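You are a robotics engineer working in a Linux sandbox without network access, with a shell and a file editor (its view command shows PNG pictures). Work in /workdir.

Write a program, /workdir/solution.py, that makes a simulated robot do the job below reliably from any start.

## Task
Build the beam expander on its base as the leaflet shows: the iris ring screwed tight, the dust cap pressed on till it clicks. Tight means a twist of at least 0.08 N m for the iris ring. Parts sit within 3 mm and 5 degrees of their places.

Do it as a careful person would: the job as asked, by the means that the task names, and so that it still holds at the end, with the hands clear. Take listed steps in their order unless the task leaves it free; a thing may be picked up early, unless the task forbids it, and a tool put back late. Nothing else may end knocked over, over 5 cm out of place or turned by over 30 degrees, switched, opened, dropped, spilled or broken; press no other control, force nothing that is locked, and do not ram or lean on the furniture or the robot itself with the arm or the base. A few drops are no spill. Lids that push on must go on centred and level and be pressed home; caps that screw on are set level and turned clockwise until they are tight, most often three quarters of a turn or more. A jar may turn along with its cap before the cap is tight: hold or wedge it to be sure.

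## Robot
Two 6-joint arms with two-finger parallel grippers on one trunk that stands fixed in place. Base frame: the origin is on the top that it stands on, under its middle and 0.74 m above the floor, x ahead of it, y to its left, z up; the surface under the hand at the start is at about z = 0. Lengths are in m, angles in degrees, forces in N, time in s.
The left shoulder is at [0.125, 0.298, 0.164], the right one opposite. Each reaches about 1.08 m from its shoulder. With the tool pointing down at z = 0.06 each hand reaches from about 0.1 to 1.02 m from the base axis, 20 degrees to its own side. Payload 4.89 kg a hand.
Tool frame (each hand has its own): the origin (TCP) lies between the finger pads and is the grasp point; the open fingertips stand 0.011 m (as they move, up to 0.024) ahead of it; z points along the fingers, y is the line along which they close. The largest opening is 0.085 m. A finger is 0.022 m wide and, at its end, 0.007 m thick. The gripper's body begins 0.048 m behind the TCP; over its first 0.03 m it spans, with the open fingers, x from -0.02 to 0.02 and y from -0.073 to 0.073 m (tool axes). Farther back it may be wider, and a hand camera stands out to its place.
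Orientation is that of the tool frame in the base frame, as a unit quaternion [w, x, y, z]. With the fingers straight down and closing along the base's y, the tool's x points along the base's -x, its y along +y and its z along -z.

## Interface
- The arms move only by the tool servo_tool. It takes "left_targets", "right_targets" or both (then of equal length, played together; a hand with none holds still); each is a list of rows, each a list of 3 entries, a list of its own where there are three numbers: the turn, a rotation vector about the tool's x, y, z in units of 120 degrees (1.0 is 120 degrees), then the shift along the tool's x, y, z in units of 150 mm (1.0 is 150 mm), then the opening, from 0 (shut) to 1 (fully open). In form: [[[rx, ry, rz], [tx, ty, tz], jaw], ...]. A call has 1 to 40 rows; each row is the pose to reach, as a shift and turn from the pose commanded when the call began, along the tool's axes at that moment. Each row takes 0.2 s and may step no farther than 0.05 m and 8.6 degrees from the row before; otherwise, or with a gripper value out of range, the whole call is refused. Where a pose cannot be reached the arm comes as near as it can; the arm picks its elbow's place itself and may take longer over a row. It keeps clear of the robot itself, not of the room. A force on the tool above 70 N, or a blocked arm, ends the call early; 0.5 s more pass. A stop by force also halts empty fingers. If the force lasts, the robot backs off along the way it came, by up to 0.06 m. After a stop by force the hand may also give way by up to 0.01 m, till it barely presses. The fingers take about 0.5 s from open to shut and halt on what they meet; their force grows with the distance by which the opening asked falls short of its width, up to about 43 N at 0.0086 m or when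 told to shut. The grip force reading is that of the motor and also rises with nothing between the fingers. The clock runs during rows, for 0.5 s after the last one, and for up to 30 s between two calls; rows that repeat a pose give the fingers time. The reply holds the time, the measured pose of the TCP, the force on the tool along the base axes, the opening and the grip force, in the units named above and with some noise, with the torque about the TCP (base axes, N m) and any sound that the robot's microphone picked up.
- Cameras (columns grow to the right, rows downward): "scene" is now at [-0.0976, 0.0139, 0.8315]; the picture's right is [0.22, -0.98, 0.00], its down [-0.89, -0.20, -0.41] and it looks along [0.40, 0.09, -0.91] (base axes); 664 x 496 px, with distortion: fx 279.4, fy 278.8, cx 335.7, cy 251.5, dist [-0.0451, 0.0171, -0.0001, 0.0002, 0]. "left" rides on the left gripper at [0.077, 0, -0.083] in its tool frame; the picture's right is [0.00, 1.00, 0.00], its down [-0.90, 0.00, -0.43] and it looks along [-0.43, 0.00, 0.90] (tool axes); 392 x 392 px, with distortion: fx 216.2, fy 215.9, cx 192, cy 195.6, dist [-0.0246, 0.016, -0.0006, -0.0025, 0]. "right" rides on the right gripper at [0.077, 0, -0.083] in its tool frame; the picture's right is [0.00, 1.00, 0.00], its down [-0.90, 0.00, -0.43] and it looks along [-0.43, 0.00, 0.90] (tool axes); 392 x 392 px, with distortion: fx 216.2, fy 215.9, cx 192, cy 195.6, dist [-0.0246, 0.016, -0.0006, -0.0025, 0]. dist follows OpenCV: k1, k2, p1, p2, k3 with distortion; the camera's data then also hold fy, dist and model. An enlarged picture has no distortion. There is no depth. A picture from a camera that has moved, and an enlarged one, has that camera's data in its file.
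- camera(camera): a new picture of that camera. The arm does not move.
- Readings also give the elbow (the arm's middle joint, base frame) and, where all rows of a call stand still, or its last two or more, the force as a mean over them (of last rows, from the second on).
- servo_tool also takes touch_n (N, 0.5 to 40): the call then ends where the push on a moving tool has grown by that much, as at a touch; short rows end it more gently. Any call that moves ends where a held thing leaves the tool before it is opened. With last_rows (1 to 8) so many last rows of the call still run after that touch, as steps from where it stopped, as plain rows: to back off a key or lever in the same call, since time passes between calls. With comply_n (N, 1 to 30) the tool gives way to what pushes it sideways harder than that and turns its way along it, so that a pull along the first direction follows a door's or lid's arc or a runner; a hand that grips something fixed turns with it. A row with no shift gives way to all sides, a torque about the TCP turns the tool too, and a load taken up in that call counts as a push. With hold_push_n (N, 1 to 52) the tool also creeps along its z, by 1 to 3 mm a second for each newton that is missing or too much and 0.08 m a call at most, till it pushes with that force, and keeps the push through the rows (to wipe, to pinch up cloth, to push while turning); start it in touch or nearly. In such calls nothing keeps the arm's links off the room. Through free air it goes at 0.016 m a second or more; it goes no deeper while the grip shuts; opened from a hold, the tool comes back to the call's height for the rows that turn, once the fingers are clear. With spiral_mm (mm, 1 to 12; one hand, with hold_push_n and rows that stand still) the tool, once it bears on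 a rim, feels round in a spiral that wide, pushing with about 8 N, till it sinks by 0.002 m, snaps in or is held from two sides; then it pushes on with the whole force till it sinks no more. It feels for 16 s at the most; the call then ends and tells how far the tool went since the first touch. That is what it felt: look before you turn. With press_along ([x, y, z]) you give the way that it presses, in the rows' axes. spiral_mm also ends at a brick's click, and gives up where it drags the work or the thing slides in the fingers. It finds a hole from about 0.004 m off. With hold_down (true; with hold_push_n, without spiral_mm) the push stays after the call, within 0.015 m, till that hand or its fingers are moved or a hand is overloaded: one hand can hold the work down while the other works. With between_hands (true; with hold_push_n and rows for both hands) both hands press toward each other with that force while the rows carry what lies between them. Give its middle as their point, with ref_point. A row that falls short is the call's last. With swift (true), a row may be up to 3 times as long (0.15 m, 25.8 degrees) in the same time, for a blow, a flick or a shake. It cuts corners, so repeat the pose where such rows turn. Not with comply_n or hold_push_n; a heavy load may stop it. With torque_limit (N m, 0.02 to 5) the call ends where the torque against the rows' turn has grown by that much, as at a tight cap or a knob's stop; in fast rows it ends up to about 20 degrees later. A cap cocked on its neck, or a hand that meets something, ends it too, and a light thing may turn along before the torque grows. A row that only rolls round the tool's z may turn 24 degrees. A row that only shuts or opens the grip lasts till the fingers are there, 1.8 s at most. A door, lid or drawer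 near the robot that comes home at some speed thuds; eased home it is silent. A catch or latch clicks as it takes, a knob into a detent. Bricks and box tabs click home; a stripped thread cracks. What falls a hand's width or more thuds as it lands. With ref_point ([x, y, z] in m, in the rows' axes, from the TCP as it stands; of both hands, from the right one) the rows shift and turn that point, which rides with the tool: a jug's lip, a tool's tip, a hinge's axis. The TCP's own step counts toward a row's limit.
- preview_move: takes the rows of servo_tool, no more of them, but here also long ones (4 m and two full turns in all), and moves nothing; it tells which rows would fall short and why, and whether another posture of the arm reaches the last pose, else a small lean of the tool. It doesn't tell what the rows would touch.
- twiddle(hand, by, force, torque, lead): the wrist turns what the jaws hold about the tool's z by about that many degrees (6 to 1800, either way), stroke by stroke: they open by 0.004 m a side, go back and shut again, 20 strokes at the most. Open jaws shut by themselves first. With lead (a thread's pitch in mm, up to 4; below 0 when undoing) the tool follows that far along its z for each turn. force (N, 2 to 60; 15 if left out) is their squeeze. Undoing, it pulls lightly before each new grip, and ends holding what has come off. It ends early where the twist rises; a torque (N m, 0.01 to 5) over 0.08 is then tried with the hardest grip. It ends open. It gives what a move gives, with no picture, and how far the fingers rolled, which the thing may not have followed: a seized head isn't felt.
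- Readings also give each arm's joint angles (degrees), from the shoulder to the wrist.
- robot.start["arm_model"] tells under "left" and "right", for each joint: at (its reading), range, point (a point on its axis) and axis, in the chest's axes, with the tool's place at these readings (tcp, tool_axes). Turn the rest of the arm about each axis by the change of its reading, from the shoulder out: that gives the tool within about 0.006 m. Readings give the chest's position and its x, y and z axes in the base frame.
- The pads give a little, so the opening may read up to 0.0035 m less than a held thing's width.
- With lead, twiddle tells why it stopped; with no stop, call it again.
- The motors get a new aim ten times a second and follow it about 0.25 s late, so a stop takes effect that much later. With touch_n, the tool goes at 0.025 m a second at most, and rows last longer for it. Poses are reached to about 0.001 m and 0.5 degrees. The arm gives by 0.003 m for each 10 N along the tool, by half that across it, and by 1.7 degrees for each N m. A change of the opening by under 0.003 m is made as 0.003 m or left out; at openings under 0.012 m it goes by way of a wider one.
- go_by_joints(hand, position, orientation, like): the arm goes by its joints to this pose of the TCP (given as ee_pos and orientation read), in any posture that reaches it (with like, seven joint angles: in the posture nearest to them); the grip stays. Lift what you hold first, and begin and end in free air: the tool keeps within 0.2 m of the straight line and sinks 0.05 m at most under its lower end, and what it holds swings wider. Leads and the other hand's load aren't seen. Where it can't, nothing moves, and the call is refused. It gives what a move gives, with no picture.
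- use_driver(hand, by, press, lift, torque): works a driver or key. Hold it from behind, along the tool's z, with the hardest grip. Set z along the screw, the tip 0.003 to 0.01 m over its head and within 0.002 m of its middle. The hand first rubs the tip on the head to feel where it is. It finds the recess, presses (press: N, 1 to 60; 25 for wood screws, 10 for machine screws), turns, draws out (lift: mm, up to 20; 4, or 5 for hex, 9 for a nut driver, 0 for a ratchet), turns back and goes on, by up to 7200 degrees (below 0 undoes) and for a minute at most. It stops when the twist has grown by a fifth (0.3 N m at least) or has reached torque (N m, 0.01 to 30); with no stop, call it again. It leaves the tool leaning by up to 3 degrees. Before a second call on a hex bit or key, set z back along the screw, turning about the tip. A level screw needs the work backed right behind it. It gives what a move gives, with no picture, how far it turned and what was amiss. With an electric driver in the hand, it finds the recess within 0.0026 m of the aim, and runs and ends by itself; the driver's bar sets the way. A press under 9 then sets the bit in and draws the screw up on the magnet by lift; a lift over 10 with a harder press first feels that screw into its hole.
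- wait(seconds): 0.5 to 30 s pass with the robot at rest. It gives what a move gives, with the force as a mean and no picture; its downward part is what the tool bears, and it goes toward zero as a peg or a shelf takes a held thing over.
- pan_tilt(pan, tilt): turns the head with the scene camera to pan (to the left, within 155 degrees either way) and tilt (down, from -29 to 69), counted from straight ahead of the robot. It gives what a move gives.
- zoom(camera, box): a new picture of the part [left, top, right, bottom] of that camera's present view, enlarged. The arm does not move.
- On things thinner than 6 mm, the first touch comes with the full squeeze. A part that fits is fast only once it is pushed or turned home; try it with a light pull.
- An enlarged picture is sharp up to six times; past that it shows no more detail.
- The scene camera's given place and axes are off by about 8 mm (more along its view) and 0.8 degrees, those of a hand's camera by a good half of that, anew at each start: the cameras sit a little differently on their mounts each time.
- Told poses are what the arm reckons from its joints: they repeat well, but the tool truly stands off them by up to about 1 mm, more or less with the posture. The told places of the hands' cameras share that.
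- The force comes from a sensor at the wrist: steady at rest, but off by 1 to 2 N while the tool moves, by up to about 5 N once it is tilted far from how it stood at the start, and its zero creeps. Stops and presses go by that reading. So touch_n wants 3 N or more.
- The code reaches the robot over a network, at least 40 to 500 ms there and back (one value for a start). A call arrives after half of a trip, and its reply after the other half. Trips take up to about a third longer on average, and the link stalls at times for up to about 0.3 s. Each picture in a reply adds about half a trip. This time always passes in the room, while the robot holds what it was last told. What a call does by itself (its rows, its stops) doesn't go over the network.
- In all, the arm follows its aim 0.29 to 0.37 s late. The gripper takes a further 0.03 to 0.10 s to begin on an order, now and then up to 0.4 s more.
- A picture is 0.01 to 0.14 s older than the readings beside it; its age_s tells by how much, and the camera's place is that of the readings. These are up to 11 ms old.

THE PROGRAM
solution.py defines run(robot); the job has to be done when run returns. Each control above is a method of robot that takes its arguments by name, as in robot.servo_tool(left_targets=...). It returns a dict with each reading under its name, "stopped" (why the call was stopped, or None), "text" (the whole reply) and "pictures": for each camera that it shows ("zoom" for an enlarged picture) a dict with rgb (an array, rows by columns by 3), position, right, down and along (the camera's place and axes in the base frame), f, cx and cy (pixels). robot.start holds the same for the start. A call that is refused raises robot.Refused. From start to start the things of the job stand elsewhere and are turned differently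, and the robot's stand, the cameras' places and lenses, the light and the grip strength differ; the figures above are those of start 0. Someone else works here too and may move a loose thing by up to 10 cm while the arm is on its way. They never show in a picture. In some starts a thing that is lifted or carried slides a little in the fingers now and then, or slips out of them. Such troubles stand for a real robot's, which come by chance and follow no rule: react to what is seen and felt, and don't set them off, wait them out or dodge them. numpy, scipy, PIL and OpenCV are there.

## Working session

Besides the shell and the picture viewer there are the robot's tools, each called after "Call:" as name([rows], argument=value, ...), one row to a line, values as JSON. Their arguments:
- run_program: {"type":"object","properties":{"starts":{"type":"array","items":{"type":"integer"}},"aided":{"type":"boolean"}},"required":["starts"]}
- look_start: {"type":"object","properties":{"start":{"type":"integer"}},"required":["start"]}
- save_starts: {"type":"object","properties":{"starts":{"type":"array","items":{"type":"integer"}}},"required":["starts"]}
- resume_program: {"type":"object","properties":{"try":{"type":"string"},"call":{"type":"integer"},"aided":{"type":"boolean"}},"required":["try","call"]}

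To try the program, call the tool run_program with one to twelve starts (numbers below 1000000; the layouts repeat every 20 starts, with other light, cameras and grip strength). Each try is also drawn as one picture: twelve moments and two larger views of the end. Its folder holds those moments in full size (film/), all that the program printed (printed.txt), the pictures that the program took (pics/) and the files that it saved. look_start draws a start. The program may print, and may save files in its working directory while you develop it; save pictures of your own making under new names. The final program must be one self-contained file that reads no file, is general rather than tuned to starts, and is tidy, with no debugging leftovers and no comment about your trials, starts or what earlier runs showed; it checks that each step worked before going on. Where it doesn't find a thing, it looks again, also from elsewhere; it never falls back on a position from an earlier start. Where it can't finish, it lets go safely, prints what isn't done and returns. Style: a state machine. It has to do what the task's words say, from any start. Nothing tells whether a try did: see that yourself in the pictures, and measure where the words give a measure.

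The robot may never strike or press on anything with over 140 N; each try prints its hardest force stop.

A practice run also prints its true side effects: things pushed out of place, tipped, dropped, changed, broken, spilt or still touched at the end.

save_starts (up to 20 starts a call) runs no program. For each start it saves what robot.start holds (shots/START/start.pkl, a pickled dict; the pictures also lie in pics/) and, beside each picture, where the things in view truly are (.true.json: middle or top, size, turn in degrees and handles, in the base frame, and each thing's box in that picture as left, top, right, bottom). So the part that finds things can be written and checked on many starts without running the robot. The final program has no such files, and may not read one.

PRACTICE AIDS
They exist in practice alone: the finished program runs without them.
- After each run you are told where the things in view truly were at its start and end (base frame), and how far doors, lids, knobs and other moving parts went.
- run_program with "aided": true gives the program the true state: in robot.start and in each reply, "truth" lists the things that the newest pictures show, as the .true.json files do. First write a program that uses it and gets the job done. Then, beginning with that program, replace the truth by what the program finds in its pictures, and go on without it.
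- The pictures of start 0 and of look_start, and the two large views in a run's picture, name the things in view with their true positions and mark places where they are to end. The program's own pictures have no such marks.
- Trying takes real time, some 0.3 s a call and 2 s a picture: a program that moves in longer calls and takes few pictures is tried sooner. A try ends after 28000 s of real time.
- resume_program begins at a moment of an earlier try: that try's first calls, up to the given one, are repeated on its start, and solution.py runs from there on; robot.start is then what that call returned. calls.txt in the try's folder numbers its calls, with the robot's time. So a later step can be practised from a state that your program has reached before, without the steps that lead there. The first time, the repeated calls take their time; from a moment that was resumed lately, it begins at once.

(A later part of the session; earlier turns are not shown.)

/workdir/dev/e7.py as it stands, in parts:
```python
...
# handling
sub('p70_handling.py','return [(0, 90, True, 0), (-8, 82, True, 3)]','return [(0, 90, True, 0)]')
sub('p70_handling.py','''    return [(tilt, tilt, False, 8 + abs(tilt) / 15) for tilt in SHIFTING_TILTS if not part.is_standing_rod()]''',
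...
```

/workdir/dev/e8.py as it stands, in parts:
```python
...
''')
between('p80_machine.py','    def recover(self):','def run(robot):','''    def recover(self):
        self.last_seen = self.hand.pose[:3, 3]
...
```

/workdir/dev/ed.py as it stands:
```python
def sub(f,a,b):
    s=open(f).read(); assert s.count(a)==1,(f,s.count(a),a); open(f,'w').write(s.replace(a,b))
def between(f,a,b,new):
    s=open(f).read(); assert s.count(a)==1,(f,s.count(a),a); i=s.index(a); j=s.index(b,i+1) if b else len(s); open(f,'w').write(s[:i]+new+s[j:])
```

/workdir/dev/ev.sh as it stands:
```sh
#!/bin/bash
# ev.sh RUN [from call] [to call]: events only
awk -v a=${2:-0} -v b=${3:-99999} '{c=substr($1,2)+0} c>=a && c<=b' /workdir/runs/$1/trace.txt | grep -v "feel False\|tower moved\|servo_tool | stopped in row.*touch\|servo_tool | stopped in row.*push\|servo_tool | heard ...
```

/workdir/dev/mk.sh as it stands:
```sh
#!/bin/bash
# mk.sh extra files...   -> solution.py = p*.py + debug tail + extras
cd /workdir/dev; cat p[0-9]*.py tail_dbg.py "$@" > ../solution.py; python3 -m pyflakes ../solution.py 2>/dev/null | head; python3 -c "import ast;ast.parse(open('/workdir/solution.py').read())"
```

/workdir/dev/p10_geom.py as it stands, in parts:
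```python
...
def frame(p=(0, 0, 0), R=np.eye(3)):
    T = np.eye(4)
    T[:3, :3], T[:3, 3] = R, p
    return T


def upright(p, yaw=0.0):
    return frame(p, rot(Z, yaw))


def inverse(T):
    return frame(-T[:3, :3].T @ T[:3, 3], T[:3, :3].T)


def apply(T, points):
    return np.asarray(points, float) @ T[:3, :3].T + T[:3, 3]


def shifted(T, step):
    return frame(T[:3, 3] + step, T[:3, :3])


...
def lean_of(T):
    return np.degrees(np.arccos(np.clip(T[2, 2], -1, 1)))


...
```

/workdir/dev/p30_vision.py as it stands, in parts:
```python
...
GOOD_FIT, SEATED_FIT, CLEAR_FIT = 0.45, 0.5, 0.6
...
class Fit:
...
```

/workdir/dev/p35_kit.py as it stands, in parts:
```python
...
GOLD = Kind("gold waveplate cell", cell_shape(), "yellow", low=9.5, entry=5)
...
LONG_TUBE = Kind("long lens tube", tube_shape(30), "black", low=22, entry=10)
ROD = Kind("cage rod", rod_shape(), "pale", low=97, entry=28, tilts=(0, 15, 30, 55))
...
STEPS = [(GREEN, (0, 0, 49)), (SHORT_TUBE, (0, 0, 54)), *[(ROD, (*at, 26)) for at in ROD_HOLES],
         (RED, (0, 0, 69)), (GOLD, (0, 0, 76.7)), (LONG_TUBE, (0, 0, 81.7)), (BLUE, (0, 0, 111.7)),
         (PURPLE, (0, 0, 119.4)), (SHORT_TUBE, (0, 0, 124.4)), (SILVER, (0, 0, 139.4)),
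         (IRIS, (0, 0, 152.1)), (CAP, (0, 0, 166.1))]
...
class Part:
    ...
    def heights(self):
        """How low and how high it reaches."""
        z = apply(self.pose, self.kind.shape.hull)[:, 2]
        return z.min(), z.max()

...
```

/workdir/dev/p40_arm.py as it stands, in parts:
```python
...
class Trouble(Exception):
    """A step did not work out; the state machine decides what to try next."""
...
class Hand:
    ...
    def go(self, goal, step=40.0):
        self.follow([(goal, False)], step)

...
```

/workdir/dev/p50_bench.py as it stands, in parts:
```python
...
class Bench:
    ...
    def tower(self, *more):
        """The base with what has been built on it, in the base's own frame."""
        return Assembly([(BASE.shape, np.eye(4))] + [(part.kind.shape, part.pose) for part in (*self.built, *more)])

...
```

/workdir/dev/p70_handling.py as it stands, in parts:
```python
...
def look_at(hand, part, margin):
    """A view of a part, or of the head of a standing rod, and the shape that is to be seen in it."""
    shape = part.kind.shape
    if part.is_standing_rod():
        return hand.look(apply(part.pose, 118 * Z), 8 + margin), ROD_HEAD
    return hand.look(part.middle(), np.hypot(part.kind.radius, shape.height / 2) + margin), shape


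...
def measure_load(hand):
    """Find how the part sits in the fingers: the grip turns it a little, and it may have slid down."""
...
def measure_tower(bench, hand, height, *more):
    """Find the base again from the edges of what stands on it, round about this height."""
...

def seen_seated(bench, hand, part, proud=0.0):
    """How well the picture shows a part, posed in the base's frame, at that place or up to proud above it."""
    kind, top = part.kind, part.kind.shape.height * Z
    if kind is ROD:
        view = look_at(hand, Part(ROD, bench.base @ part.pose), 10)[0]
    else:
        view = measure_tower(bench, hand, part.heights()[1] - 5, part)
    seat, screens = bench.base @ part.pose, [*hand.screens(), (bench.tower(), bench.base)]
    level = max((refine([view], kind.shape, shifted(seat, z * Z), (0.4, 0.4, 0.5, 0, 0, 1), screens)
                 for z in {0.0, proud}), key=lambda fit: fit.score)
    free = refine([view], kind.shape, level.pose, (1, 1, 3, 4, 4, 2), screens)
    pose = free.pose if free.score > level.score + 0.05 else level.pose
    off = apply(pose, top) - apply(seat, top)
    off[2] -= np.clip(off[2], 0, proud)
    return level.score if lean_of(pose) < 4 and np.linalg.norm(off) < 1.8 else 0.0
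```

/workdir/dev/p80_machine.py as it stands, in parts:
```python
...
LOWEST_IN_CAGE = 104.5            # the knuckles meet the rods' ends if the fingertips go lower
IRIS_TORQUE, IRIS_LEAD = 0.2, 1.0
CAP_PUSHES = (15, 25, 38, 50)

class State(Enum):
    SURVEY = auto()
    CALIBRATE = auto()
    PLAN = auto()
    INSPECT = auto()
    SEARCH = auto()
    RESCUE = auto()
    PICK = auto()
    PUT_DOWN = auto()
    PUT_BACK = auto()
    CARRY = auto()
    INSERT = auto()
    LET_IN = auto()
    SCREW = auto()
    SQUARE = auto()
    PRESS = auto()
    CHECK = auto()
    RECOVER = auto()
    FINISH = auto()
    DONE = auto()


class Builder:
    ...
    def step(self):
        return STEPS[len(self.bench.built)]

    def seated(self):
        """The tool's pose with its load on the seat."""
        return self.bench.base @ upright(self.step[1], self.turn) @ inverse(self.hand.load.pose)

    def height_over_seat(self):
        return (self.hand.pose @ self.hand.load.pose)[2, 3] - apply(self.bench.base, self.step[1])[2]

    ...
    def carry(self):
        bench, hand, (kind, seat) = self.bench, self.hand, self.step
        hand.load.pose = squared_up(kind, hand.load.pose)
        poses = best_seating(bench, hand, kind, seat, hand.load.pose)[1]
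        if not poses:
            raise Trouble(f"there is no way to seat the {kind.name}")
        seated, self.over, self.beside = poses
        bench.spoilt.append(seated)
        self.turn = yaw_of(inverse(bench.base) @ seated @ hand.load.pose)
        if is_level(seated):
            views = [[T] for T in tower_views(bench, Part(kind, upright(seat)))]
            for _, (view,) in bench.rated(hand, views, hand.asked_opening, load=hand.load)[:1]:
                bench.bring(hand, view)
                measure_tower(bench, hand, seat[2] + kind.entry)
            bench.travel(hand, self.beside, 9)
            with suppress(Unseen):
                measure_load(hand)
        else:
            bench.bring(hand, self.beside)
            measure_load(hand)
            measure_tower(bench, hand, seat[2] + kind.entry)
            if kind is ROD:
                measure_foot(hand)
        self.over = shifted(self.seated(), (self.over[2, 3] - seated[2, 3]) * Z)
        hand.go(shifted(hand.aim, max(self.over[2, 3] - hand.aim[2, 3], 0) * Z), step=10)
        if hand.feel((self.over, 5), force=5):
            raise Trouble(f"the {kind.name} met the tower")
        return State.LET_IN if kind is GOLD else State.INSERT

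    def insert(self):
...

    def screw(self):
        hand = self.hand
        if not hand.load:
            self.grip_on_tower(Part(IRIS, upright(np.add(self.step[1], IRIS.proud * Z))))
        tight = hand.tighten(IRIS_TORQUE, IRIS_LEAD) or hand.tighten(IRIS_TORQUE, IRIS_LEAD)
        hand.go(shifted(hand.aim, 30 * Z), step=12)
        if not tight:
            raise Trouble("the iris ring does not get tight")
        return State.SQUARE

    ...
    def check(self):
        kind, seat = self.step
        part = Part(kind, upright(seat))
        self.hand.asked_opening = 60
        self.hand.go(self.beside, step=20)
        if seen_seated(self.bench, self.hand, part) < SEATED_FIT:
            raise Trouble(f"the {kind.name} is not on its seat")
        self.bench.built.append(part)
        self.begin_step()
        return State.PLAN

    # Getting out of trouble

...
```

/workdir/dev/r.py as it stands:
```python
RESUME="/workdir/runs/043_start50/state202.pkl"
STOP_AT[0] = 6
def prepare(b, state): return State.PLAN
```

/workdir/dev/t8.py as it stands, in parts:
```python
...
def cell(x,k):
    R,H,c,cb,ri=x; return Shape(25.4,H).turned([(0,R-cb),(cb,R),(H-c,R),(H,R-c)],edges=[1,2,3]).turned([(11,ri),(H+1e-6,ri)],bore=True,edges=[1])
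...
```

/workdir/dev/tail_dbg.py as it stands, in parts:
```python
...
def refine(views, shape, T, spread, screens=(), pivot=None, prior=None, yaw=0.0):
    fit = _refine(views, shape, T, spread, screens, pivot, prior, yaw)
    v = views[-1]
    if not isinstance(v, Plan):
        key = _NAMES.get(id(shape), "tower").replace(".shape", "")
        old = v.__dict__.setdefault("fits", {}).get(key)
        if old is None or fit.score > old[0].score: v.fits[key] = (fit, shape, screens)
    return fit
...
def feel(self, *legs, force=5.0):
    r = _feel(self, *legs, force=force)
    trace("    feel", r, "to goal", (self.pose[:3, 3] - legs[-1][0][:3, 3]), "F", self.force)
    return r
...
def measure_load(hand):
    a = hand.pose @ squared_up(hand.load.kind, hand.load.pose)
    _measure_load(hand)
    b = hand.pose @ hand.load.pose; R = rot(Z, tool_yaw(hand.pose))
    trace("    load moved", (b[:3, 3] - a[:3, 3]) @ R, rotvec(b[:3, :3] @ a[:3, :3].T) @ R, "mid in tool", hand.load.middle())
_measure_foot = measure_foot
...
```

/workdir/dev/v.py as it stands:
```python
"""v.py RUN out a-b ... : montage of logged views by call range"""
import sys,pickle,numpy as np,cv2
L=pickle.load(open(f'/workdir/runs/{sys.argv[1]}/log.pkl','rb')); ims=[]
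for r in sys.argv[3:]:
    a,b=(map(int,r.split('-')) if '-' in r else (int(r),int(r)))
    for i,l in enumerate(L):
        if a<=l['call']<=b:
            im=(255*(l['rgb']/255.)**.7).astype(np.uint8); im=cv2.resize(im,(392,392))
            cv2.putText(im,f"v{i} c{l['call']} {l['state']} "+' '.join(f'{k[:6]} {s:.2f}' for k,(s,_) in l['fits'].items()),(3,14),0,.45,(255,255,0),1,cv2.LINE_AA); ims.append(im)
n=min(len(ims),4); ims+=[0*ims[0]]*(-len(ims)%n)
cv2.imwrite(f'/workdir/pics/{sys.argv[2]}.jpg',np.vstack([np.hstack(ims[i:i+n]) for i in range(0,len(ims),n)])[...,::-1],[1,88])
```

View /workdir/pics/out.jpg

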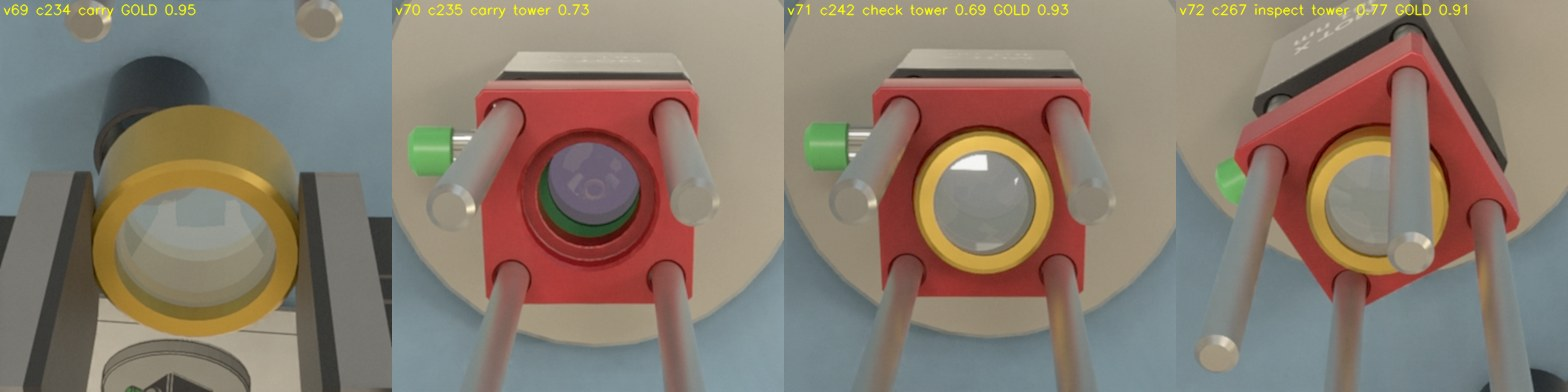

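```bash
cd /workdir/dev; python3 - <<'E'
from ed import *
f='p70_handling.py'
between(f,'def seen_seated(',None,'''def find_on_tower(bench, hand, part, proud=0.0):
    """Fit a part near its place on the tower, or up to proud above that.  Its poses are in the base's frame."""
    kind = part.kind
    if kind is ROD:
        view = look_at(hand, Part(ROD, bench.base @ part.pose), 10)[0]
    else:
        view = measure_tower(bench, hand, part.heights()[1] - 5, part)
    seat, screens = bench.base @ part.pose, [*hand.screens(), (bench.tower(), bench.base)]
    level = max((refine([view], kind.shape, shifted(seat, z * Z), (0.4, 0.4, 0.5, 0, 0, 1), screens)
                 for z in {0.0, proud}), key=lambda fit: fit.score)
    free = refine([view], kind.shape, level.pose, (1, 1, 3, 4, 4, 2), screens)
    fit = free if free.score > level.score + 0.05 else level
    return Fit(inverse(bench.base) @ fit.pose, fit.score), level.score


def seen_seated(bench, hand, part, proud=0.0):
    """How well the picture shows a part at its place on the tower, or up to proud above that."""
    (fit, score), top = find_on_tower(bench, hand, part, proud), part.kind.shape.height * Z
    off = apply(fit.pose, top) - apply(part.pose, top)
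    off[2] -= np.clip(off[2], 0, proud)
    return score if lean_of(fit.pose) < 4 and np.linalg.norm(off) < 1.8 else 0.0
''')
f='p80_machine.py'
sub(f,'''    LET_IN = auto()
''','''    LET_IN = auto()
    TAMP = auto()
''')
sub(f,'''        return State.LET_IN if kind is GOLD else State.INSERT
''','''        askew = kind is LONG_TUBE and lean_of(bench.built[-1].pose) > 1
        return State.LET_IN if kind is GOLD else State.TAMP if askew else State.INSERT
''')
sub(f,'''    def screw(self):
''','''    def tamp(self):
        """The cell under this tube has caught askew: press its high side down with the tube's rim."""
        hand, cell, (_, cell_seat) = self.hand, self.bench.built[-1], STEPS[len(self.bench.built) - 1]
        across, flat = hand.aim[:3, 1], cell_seat[2] + cell.kind.shape.height - self.step[1][2]
        for side in np.array([1, -1]) * np.copysign(TAMP_OFFSET, across @ (self.bench.base @ cell.pose)[:3, 2]):
            goal = shifted(self.seated(), side * across + flat * Z)
            hand.feel((shifted(goal, 9 * Z), 4), (shifted(goal, -4 * Z), 1), force=10)
            print("tamp", side, self.height_over_seat() - flat, hand.force)
            level = self.height_over_seat() < flat + 1
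            hand.go(shifted(goal, 9 * Z), step=5)
            if level:
                break
        cell.pose = upright(cell_seat)
        measure_load(hand)
        return State.INSERT

    def screw(self):
''')
sub(f,'''IRIS_TORQUE, IRIS_LEAD''' + ''' = 0.2, 1.0
''','''TAMP_OFFSET = 3.6                 # how far a tube can go off the axis between the rods
IRIS_TORQUE, IRIS_LEAD = 0.2, 1.0
''')
sub(f,'''        if seen_seated(self.bench, self.hand, part) < SEATED_FIT:
            raise Trouble(f"the {kind.name} is not on its seat")
''','''        if seen_seated(self.bench, self.hand, part) < SEATED_FIT:
            fit = find_on_tower(self.bench, self.hand, part)[0]
            if kind is not GOLD or fit.score < CLEAR_FIT or lean_of(fit.pose) < 2:
                raise Trouble(f"the {kind.name} is not on its seat")
            print(f"the {kind.name} has caught askew")
            part.pose = fit.pose
''')
E
printf 'RESUME="/workdir/runs/046_start68/state240.pkl"\nSTOP_AT[0] = 9\n' > r.py; ./mk.sh r.py
```

```text
(no output)
```

Call:
resume_program(try="runs/046_start68", call=240)

```text
start 68: the program ran to its end; ended at 546 s after 24 calls; force stops 0; side effects: none; picture: runs/047_start68/film.png
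truly, at the start (base frame, m): fibre port base middle [0.305, 0.08, 0.027], turned -90.0 degrees; cage rod middle [0.377, 0.346, 0.067], turned -61.0 degrees; cage rod middle [0.393, 0.316, 0.067], turned -61.0 degrees; cage rod middle [0.409, 0.286, 0.067], turned -61.0 degrees; cage rod middle [0.426, 0.256, 0.067], turned -61.0 degrees; green lens cell middle [0.229, -0.019, 0.007], turned -114.0 degrees; short lens tube middle [0.173, 0.237, 0.008], turned 173.0 degrees; red cage plate middle [0.378, 0.451, 0.006], turned -113.0 degrees; gold waveplate cell middle [0.321, -0.067, 0.007], turned -157.0 degrees; long lens tube middle [0.415, 0.062, 0.015], turned -141.0 degrees; blue cage plate middle [0.398, -0.048, 0.006], turned -156.0 degrees; purple lens cell middle [0.285, 0.174, 0.007], turned -155.0 degrees; short lens tube middle [0.255, -0.164, 0.008], turned -110.0 degrees; silver end plate middle [0.302, 0.272, 0.01], turned 151.0 degrees; iris ring middle [0.316, -0.237, 0.011], turned 66.0 degrees; dust cap middle [0.152, 0.051, 0.007], turned -130.0 degrees
truly, at the end (base frame, m): fibre port base middle [0.305, 0.08, 0.027], turned -90.0 degrees; cage rod middle [0.29, 0.065, 0.089], turned -17.0 degrees; cage rod middle [0.29, 0.095, 0.089], turned -165.0 degrees; cage rod middle [0.32, 0.095, 0.089], turned 104.0 degrees; cage rod middle [0.32, 0.065, 0.089], turned 45.0 degrees; green lens cell middle [0.305, 0.08, 0.056], turned -115.0 degrees; short lens tube middle [0.173, 0.237, 0.008], turned 173.0 degrees; red cage plate middle [0.305, 0.08, 0.075], turned -179.0 degrees; gold waveplate cell middle [0.305, 0.08, 0.084], turned -109.0 degrees; long lens tube middle [0.305, 0.08, 0.097], turned -94.0 degrees; blue cage plate middle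 [0.398, -0.048, 0.006], turned -156.0 degrees; purple lens cell middle [0.285, 0.174, 0.007], turned -155.0 degrees; silver end plate middle [0.302, 0.272, 0.01], turned 151.0 degrees; iris ring middle [0.316, -0.237, 0.011], turned 66.0 degrees; dust cap middle [0.152, 0.051, 0.007], turned -130.0 degrees; expander leaflet middle [0.586, 0.141, 0.133], turned -95.0 degrees
the gold waveplate cell has caught askew
tamp 3.6 -0.9797809998856195 [-0.9  1.3  7.6]
calls 264 looks 8 MB 152 cpu 3
```

```bash
cd /workdir; dev/ev.sh 046_start63 0 330 "load moved\|feel True\|move \|seated 0.[5-9]\|foot" | head -40; echo; for s in 64 67; do grep -B4 -A1 "fell short" runs/046_start$s/trace.txt | sed -E 's/ +/ /g' | cut -c1-250; done
```

```text
[21] loose.. missing [] strays []
[21] CALIBRATE 0 green lens cell right
[45] TROUBLE Trouble('the left camera saw the base too seldom') at [268.2 45.9 114. ]
[66] loose.. missing [] strays []
[66] CALIBRATE 0 green lens cell left
[260] TROUBLE Unseen('the base is not where it was') at [205.8 41.4 186.8]
[265] TROUBLE Unseen('the base is not where it was') at [280.9 -4.8 186.5]
[267] PUT_BACK 6 red cage plate right
[291] loose.. missing [] strays []
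[304] TROUBLE Unseen('the base is not where it was') at [251.9 116.6 185.6]
[310] TROUBLE Unseen('the base is not where it was') at [325.7 71.2 186.1]
[312] PUT_BACK 6 red cage plate right

[67 t155] PLAN 0 green lens cell right
[67 t155] move right [ 179.82 -351.89 7. ] pitch 0 yaw 0 tilt 35 35 RELAY cpu 0.5
[67 t155] PICK 0 green lens cell right
[68 t163] servo_tool | right hand out of reach, approached as far as the arm can: row 29 (row 29: the arm would meet the robot's body; short by 0.009 m and 0.0 degrees)
[68 t163] TROUBLE OutOfReach('the right arm fell short of its goal') at [ 193.3 -352.2 184.5]
[68 t163] RECOVER 0 green lens cell right
[216 t440] PLAN 7 gold waveplate cell right
[216 t440] move right [ 107.62 -285.56 7. ] pitch 0 yaw 30 tilt 35 35 RELAY cpu 0.5
[216 t440] PICK 7 gold waveplate cell right
[217 t444] servo_tool | right hand out of reach, approached as far as the arm can: row 10 (row 10: the arm would meet the robot's body; short by 0.007 m and 2.0 degrees)
[217 t444] TROUBLE OutOfReach('the right arm fell short of its goal') at [ 118.6 -272.2 184.5]
[217 t444] RECOVER 7 gold waveplate cell right
```

```bash
cd /workdir; awk '{c=substr($1,2)+0} c>=100 && c<=480' runs/046_start66/trace.txt | grep -v "stopped in row.*touch\|stopped in row.*push\|heard: t[aih]\|feel False" | sed -E 's/ +/ /g; s/loose \[.*\] base/loose.. base/; s/ t[0-9]+\]/]/; s/mid in tool/mid/' | cut -c1-170 | head -150
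```

```text
[100] load moved [ 0.22 0.03 -0.33] [-0.26 -0.29 -0.01] mid [-0.41 0.06 21.03]
[101] tower moved [ 0.15 0.7 -0.07] 0.16
[103] INSERT 1 short lens tube right
[104] feel True to goal [0.11 0.81 4.1 ] F [-0.2 0.2 0.9]
[106] CHECK 1 short lens tube right
[108] tower moved [-0.39 0.09 -0.09] 0.16
[108] seated 0.66 {'tower': 0.7, 'SHORT_TUBE': 0.67}
[108] PLAN 2 cage rod right
[108] move right [270.11 248.55 66.5 ] pitch 0 yaw -269 tilt 0 0 seat cpu 4.2
[108] PICK 2 cage rod right
[116] CARRY 2 cage rod right
[118] load moved [-0. 0. 0.] [ 0. -0. 0.] mid [-0.49 0. 59.29]
[119] tower moved [ 0.31 -0.21 -0.03] -0.03
[124] foot moved [ 0.1 -0. -0. ]
[126] INSERT 2 cage rod right
[127] feel True to goal [-0.07 0.08 4.95] F [-0.3 -0.1 0.8]
[129] CHECK 2 cage rod right
[131] seated 0.7 {'ROD': 0.7}
[131] PLAN 3 cage rod right
[131] move right [279.38 215.83 66.5 ] pitch 0 yaw -269 tilt 0 0 seat cpu 3.2
[131] PICK 3 cage rod right
[139] CARRY 3 cage rod right
[140] TROUBLE Dropped('the cage rod slipped out of the fingers') at [324.1 61.4 172.2]
[140] RECOVER 3 cage rod right
[142] SURVEY 3 cage rod right
[158] loose.. base [356.89 -59.15 -0.74] missing [] strays []
[158] PLAN 3 cage rod right
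[158] move left [297.93 150.46 66.5 ] pitch 0 yaw -59 tilt 0 0 seat cpu 2.9
[158] PICK 3 cage rod right
[168] CARRY 3 cage rod left
[170] load moved [ -0.02 0.11 -21.77] [0. 0. 0.] mid [ 1.77 -0.01 81.48]
[171] tower moved [-0.13 -0.63 0.03] -0.43
[176] foot moved [0. 0. 0.]
[178] INSERT 3 cage rod left
[182] load moved [ 0. -0. 0.03] [-0. 0. -0.] mid [ 1.77 -0.01 81.45]
[183] tower moved [-0.09 0.24 0.22] -0.08
[186] load moved [ 0.01 0. -0.04] [-0. -0. -0.] mid [ 1.77 -0.01 81.49]
[187] tower moved [ 0.04 -0.11 0.28] -0.14
[190] load moved [ 0. -0. 0.02] [ 0. 0. -0.] mid [ 1.76 -0.01 81.47]
[191] tower moved [-0.07 -0.09 0.22] 0.02
[194] load moved [ 0. 0. -0.03] [-0. 0. 0.] mid [ 1.76 -0.01 81.5 ]
[195] tower moved [ 0.29 0.23 -0.03] -0.01
[198] load moved [ 0. -0.01 0.01] [0. 0. 0.] mid [ 1.76 -0.01 81.48]
[199] tower moved [-0.06 -0.19 -0.03] 0.1
[202] load moved [ 0.01 -0.35 5.78] [-0. -0. -0.] mid [ 1.72 -0.33 75.7 ]
[203] tower moved [ 0.04 0.08 -0.03] 0.11
[206] load moved [ 0.01 0.31 -5.83] [-0. -0. 0.] mid [ 1.74 -0.02 81.53]
[207] tower moved [-0.05 0.15 0.14] -0.13
[210] load moved [ 0.02 0. -0.07] [-0. -0. 0.] mid [ 1.73 -0.02 81.59]
[211] tower moved [ 0.01 0.07 -0.03] 0.1
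[211] TROUBLE Trouble('the cage rod does not go in') at [372.5 -68.6 202.4]
[211] RECOVER 3 cage rod left
[213] CARRY 3 cage rod left
[215] load moved [ 0. -0.04 -0.81] [ 0. -0. -0.] mid [ 1.73 -0.05 82.4 ]
[216] tower moved [ 0.58 -0.21 -0.2 ] 0.02
[221] foot moved [0. 0. 0.]
[223] INSERT 3 cage rod left
[224] feel True to goal [ 0.65 -0.24 39.77] F [ 0.4 -0.2 0.6]
[225] load moved [0. 0. 0.01] [ 0. 0. -0.] mid [ 1.73 -0.05 82.39]
[227] load moved [-0. -0.04 -0.01] [-0. -0. -0.] mid [ 1.73 -0.09 82.4 ]
[228] tower moved [-0.42 0.4 -0.18] 0.03
[229] feel True to goal [ 0.26 -0.48 39.76] F [ 0.4 -0.4 1.1]
[230] load moved [0. 0.05 0.03] [-0. 0. 0.] mid [ 1.72 -0.04 82.37]
[232] load moved [ 0. -0.02 -0.02] [ 0. -0. -0.] mid [ 1.72 -0.06 82.38]
[233] tower moved [ 0.24 -0.13 -0.18] -0.02
[234] feel True to goal [-0.81 0.06 39.55] F [ 0.7 -1. 0.7]
[235] load moved [-0. -0.06 -0. ] [-0. 0. -0.] mid [ 1.72 -0.12 82.39]
[237] load moved [-0. 0.03 -0.03] [ 0. -0. -0.] mid [ 1.73 -0.1 82.42]
[238] tower moved [-0.03 -0.16 -0.07] -0.03
[239] feel True to goal [ 1.2 0.34 39.59] F [ 1.2 -0.9 1.2]
[240] load moved [-0. 0. 0.04] [-0. 0. -0.] mid [ 1.73 -0.09 82.38]
[242] load moved [-0. 0.02 0.01] [-0. -0. -0.] mid [ 1.73 -0.08 82.38]
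[243] tower moved [-0.07 -0.07 -0.22] 0.02
[244] feel True to goal [-0.56 0.06 39.44] F [ 1. -1.5 0.5]
[245] load moved [-0. -0. -0.] [ 0. -0. -0.] mid [ 1.73 -0.08 82.38]
[247] load moved [-0. -0.02 0. ] [-0. -0. -0.] mid [ 1.73 -0.1 82.38]
[248] tower moved [-0.05 0.11 -0.19] -0.01
[249] feel True to goal [ 1.16 0.71 39.13] F [ 0.7 -0.8 0.8]
[250] load moved [-0. 0. 0.03] [ 0. -0. -0.] mid [ 1.73 -0.1 82.35]
[252] load moved [-0. -0.01 -0.01] [ 0. -0. 0.] mid [ 1.74 -0.11 82.36]
[253] tower moved [-0.07 0.05 0.05] 0.06
[254] feel True to goal [-0.72 -0.73 39.1 ] F [ 1.8 -1.2 1.1]
[255] load moved [-0. -0.01 0. ] [ 0. -0. -0.] mid [ 1.74 -0.12 82.36]
[257] load moved [-0. 0.03 0.01] [-0. 0. 0.] mid [ 1.74 -0.09 82.35]
[258] tower moved [ 0.24 -0.04 0.02] -0.1
[259] feel True to goal [-0.05 0.61 38.79] F [ 0.5 -0.2 -0.3]
[260] load moved [-0. -0.03 0. ] [ 0. 0. -0.] mid [ 1.74 -0.12 82.34]
[262] load moved [0. 0.01 0.01] [ 0. -0. 0.] mid [ 1.74 -0.11 82.34]
[263] tower moved [0.04 0.02 0.24] 0.08
[263] TROUBLE Trouble('the cage rod does not go in') at [377.8 -71.5 208.7]
[263] RECOVER 3 cage rod left
[265] PUT_BACK 3 cage rod left
[267] TROUBLE OutOfReach('the left arm fell short of its goal') at [300.8 149.4 166.9]
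[267] RECOVER 3 cage rod left
[269] CARRY 3 cage rod left
[271] load moved [0. 0.01 0.15] [-0. -0. -0.] mid [ 1.74 -0.11 82.19]
[272] tower moved [-0.15 0.22 0.07] -0.01
[277] foot moved [0. 0. 0.]
[279] INSERT 3 cage rod left
[283] load moved [ 0.01 -1.07 6.76] [-0. 0. 0.] mid [ 1.71 -1.15 75.42]
[284] tower moved [-0.38 0.15 0.12] 0.11
[287] TROUBLE Unseen('the cage rod is not seen in the fingers') at [376.2 -67.2 195.3]
[287] RECOVER 3 cage rod left
[289] PUT_BACK 3 cage rod left
[291] TROUBLE OutOfReach('the left arm fell short of its goal') at [301.2 149.6 167.3]
[291] RECOVER 3 cage rod left
[293] CARRY 3 cage rod left
[295] load moved [-0.01 1.2 -5.99] [-0. 0. 0.] mid [ 1.74 0.07 81.41]
[296] tower moved [ 0.72 -0.61 -0.11] 0.05
[301] foot moved [0. 0. 0.]
[303] INSERT 3 cage rod left
[304] feel True to goal [-0.25 -0.1 38.82] F [ 1.3 -1.1 0.6]
[305] TROUBLE Unseen('the cage rod is not seen in the fingers') at [376.8 -71. 204.1]
[305] RECOVER 3 cage rod left
[307] PUT_BACK 3 cage rod left
[309] TROUBLE OutOfReach('the left arm fell short of its goal') at [300.3 150.4 166.3]
[309] RECOVER 3 cage rod left
[311] CARRY 3 cage rod left
[313] load moved [-0. -0.17 -1.23] [-0. 0. 0.] mid [ 1.75 -0.1 82.64]
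[314] tower moved [-0.25 -0.25 -0.09] 0.12
[319] foot moved [0. 0. 0.]
[321] INSERT 3 cage rod left
[322] feel True to goal [ 0.44 -0.79 27.38] F [ 0.7 -0.6 0. ]
[323] load moved [-0. 0.16 1.62] [0. 0. 0.] mid [ 1.74 0.06 81.01]
[324] feel True to goal [-0.2 0.1 28.61] F [ 0.9 -0.7 0.5]
[325] feel True to goal [ 0.3 0.1 28.11] F [ 0.8 -0.5 0.4]
[327] load moved [-0. -0.02 0.08] [0. 0. 0.] mid [ 1.74 0.04 80.93]
[328] tower moved [-0.1 0.5 0.09] -0.15
[331] load moved [-0. -0.1 0.38] [-0. 0. 0.] mid [ 1.74 -0.06 80.55]
[332] tower moved [-0.01 0.03 0.11] 0.02
[335] load moved [-0.01 -0.01 0.11] [ 0. -0. -0.] mid [ 1.75 -0.07 80.44]
[336] tower moved [ 0.01 -0.07 0.15] -0.03
[339] load moved [-0.01 0. 0. ] [-0. 0. -0.] mid [ 1.75 -0.07 80.44]
[340] tower moved [-0.09 -0.15 0.16] 0.01
[343] load moved [-0. -0.01 -0. ] [-0. -0. -0.] mid [ 1.76 -0.07 80.44]
[344] tower moved [ 0.08 -0.1 0.07] -0.03
[347] load moved [-0. -0. 0.01] [ 0. -0. -0.] mid [ 1.76 -0.07 80.43]
[348] tower moved [-0.31 0.08 -0.03] 0.01
[351] load moved [-0. -0. -0.01] [-0. 0. 0.] mid [ 1.76 -0.07 80.44]
[352] tower moved [0.2 0.01 0.01] -0.05
[355] load moved [-0. -0. 0.02] [ 0. -0. 0.] mid [ 1.77 -0.08 80.43]
[356] tower moved [-0. -0.01 0.04] 0.08
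[356] TROUBLE Trouble('the cage rod does not go in') at [374.8 -73. 200.7]
[356] RECOVER 3 cage rod left
[358] PUT_BACK 3 cage rod left
[361] feel True to goal [ 0.84 -0.53 7.78] F [ 0.9 -0.3 0.6]
[363] SURVEY 3 cage rod left
[379] loose.. base [357.04 -59.64 -0.12] missing [] strays []
[379] PLAN 3 cage rod left
[379] move left [288.32 183.11 66.5 ] pitch 0 yaw -29 tilt 15 15 seat cpu 2.4
```

```bash
cd /workdir; python3 dev/v.py 046_start66 out 160-176 182-183 225 227-228; awk '{c=substr($1,2)+0} c>=158 && c<=182' runs/046_start66/trace.txt | sed -E 's/ +/ /g' | cut -c1-200
```

```text
[158 t329] loose [('cage', 298, 150, 66, 0), ('cage', 289, 183, 66, 0), ('iris', 332, -293, 11, 0), ('blue', 177, -31, 6, 0), ('red', 162, -103, 6, 0), ('gold', 282, -371, 7, 0), ('dust', 240, -140, 7
[158 t329] PLAN 3 cage rod right
[158 t329] move left [297.93 150.46 66.5 ] pitch 0 yaw -59 tilt 0 0 seat cpu 2.9
[158 t329] PICK 3 cage rod right
[164 t361] feel False to goal [ 0.37 -1.06 0.84] F [ 0.7 -0.1 0.3]
[168 t366] CARRY 3 cage rod left
[170 t374] load moved [ -0.02 0.11 -21.77] [0. 0. 0.] mid in tool [ 1.77 -0.01 81.48]
[171 t374] tower moved [-0.13 -0.63 0.03] -0.43
[176 t378] foot moved [0. 0. 0.]
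[178 t381] feel False to goal [-0.06 0.25 0.43] F [ 0.2 -0.9 -0.1]
[178 t381] INSERT 3 cage rod left
[180 t393] feel False to goal [ 0.14 -0.15 0.13] F [ 0.2 -0.9 -0.4]
[182 t396] load moved [ 0. -0. 0.03] [-0. 0. -0.] mid in tool [ 1.77 -0.01 81.45]
```

View /workdir/pics/out.jpg

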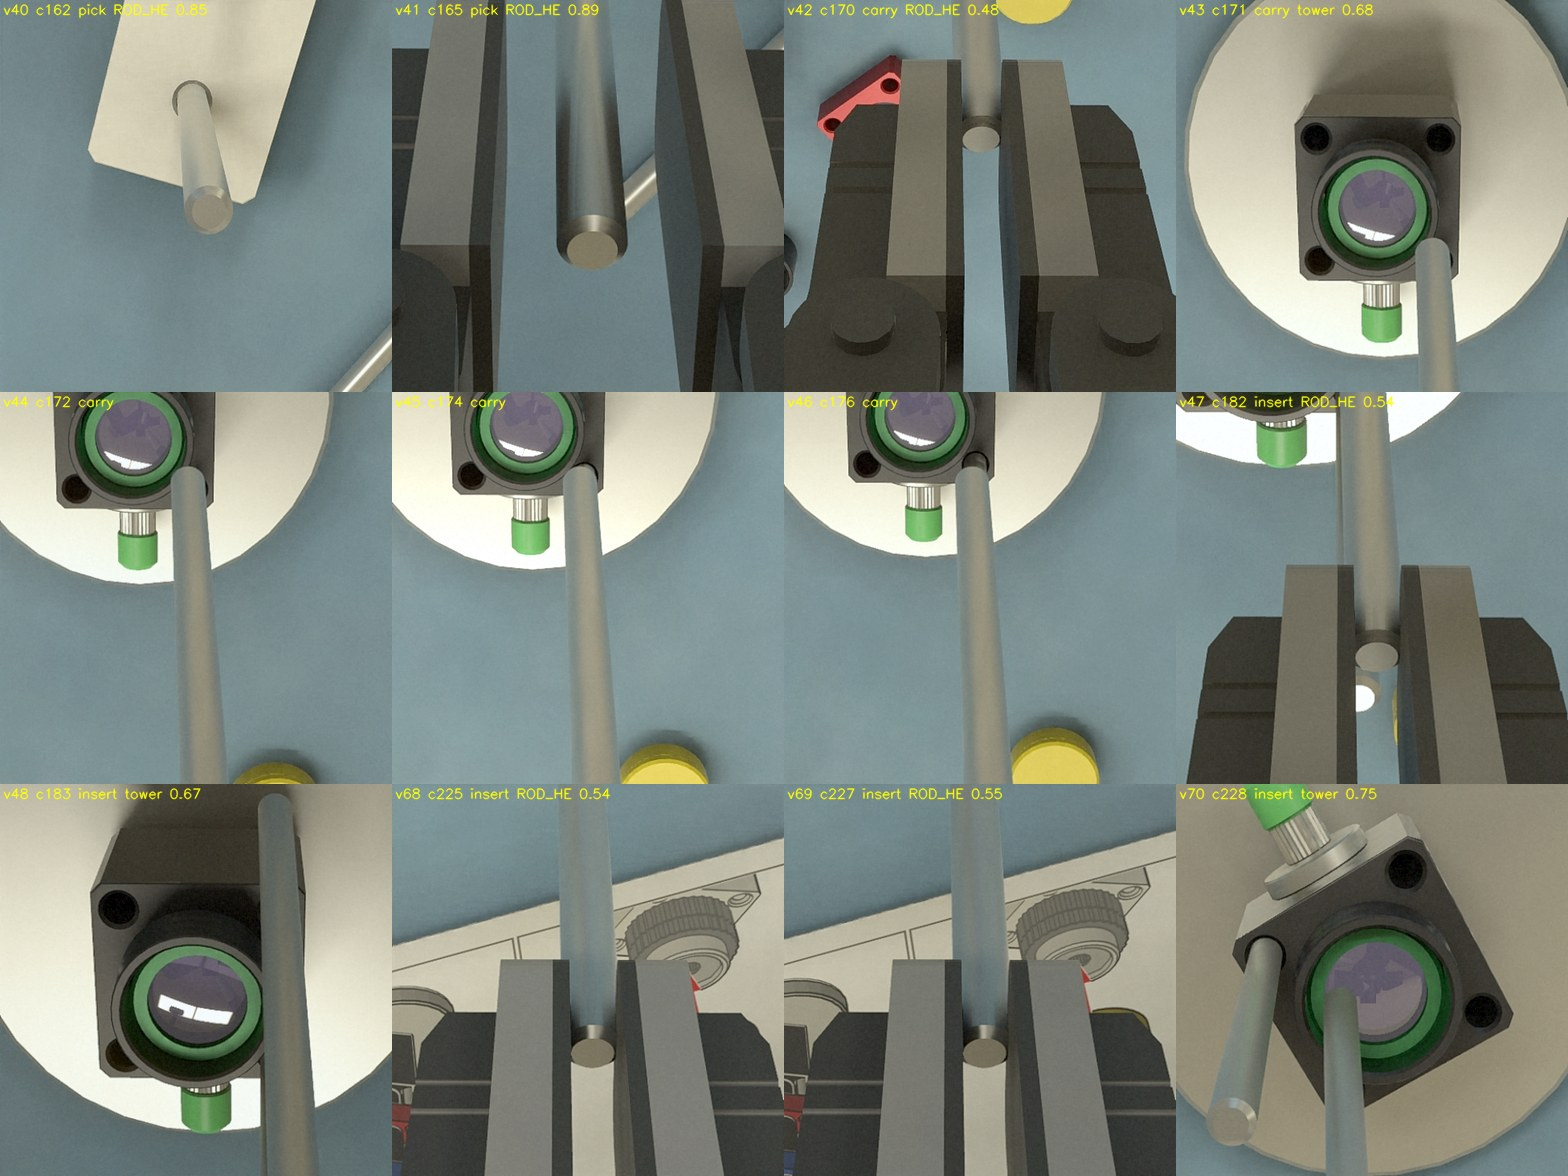

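```bash
cd /workdir/dev; ls; wc -l p[0-9]*.py; cat mk.sh; cat r.py
```

```text
c1.py
c2.py
c3.py
c4.py
dbg.py
e1.py
e2.py
e3.py
e4.py
e5.py
e6.py
e7.py
e8.py
ed.py
ev.sh
f1.py
f2.py
f3.py
inj.py
k1.py
k2.py
lib0.py
m1.py
meas0.py
mk.sh
mont.py
off.py
old
p00_head.py
p10_geom.py
p20_shapes.py
p30_vision.py
p35_kit.py
p36_survey.py
p40_arm.py
p50_bench.py
p60_calib.py
p70_handling.py
p80_machine.py
plan_test.py
pm.py
pt2.py
q1.py
q2.py
q3.py
q4.py
q5.py
q6.py
q7.py
q8.py
r.py
s1.py
s2.py
s3.py
s4.py
s5.py
s6.py
s7.py
t1.py
t10.py
t11.py
t2.py
t3.py
t4.py
t5.py
t6.py
t7.py
t8.py
t9.py
tail_dbg.py
tr.sh
u1.py
v.py
w1.py
w2.py
w3.py
w4.py
x1.py
x2.py
x3.py
x4.py
x5.py
x6.py
x7.py
y1.py
y2.py
y3.py
y4.py
y5.py
z1.py
    19 p00_head.py
    98 p10_geom.py
   198 p20_shapes.py
   184 p30_vision.py
    87 p35_kit.py
   196 p36_survey.py
   275 p40_arm.py
   248 p50_bench.py
    59 p60_calib.py
   289 p70_handling.py
   448 p80_machine.py
  2101 total
#!/bin/bash
# mk.sh extra files...   -> solution.py = p*.py + debug tail + extras
cd /workdir/dev; cat p[0-9]*.py tail_dbg.py "$@" > ../solution.py; python3 -m pyflakes ../solution.py 2>/dev/null | head; python3 -c "import ast;ast.parse(open('/workdir/solution.py').read())"
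RESUME="/workdir/runs/046_start68/state240.pkl"
STOP_AT[0] = 9
```

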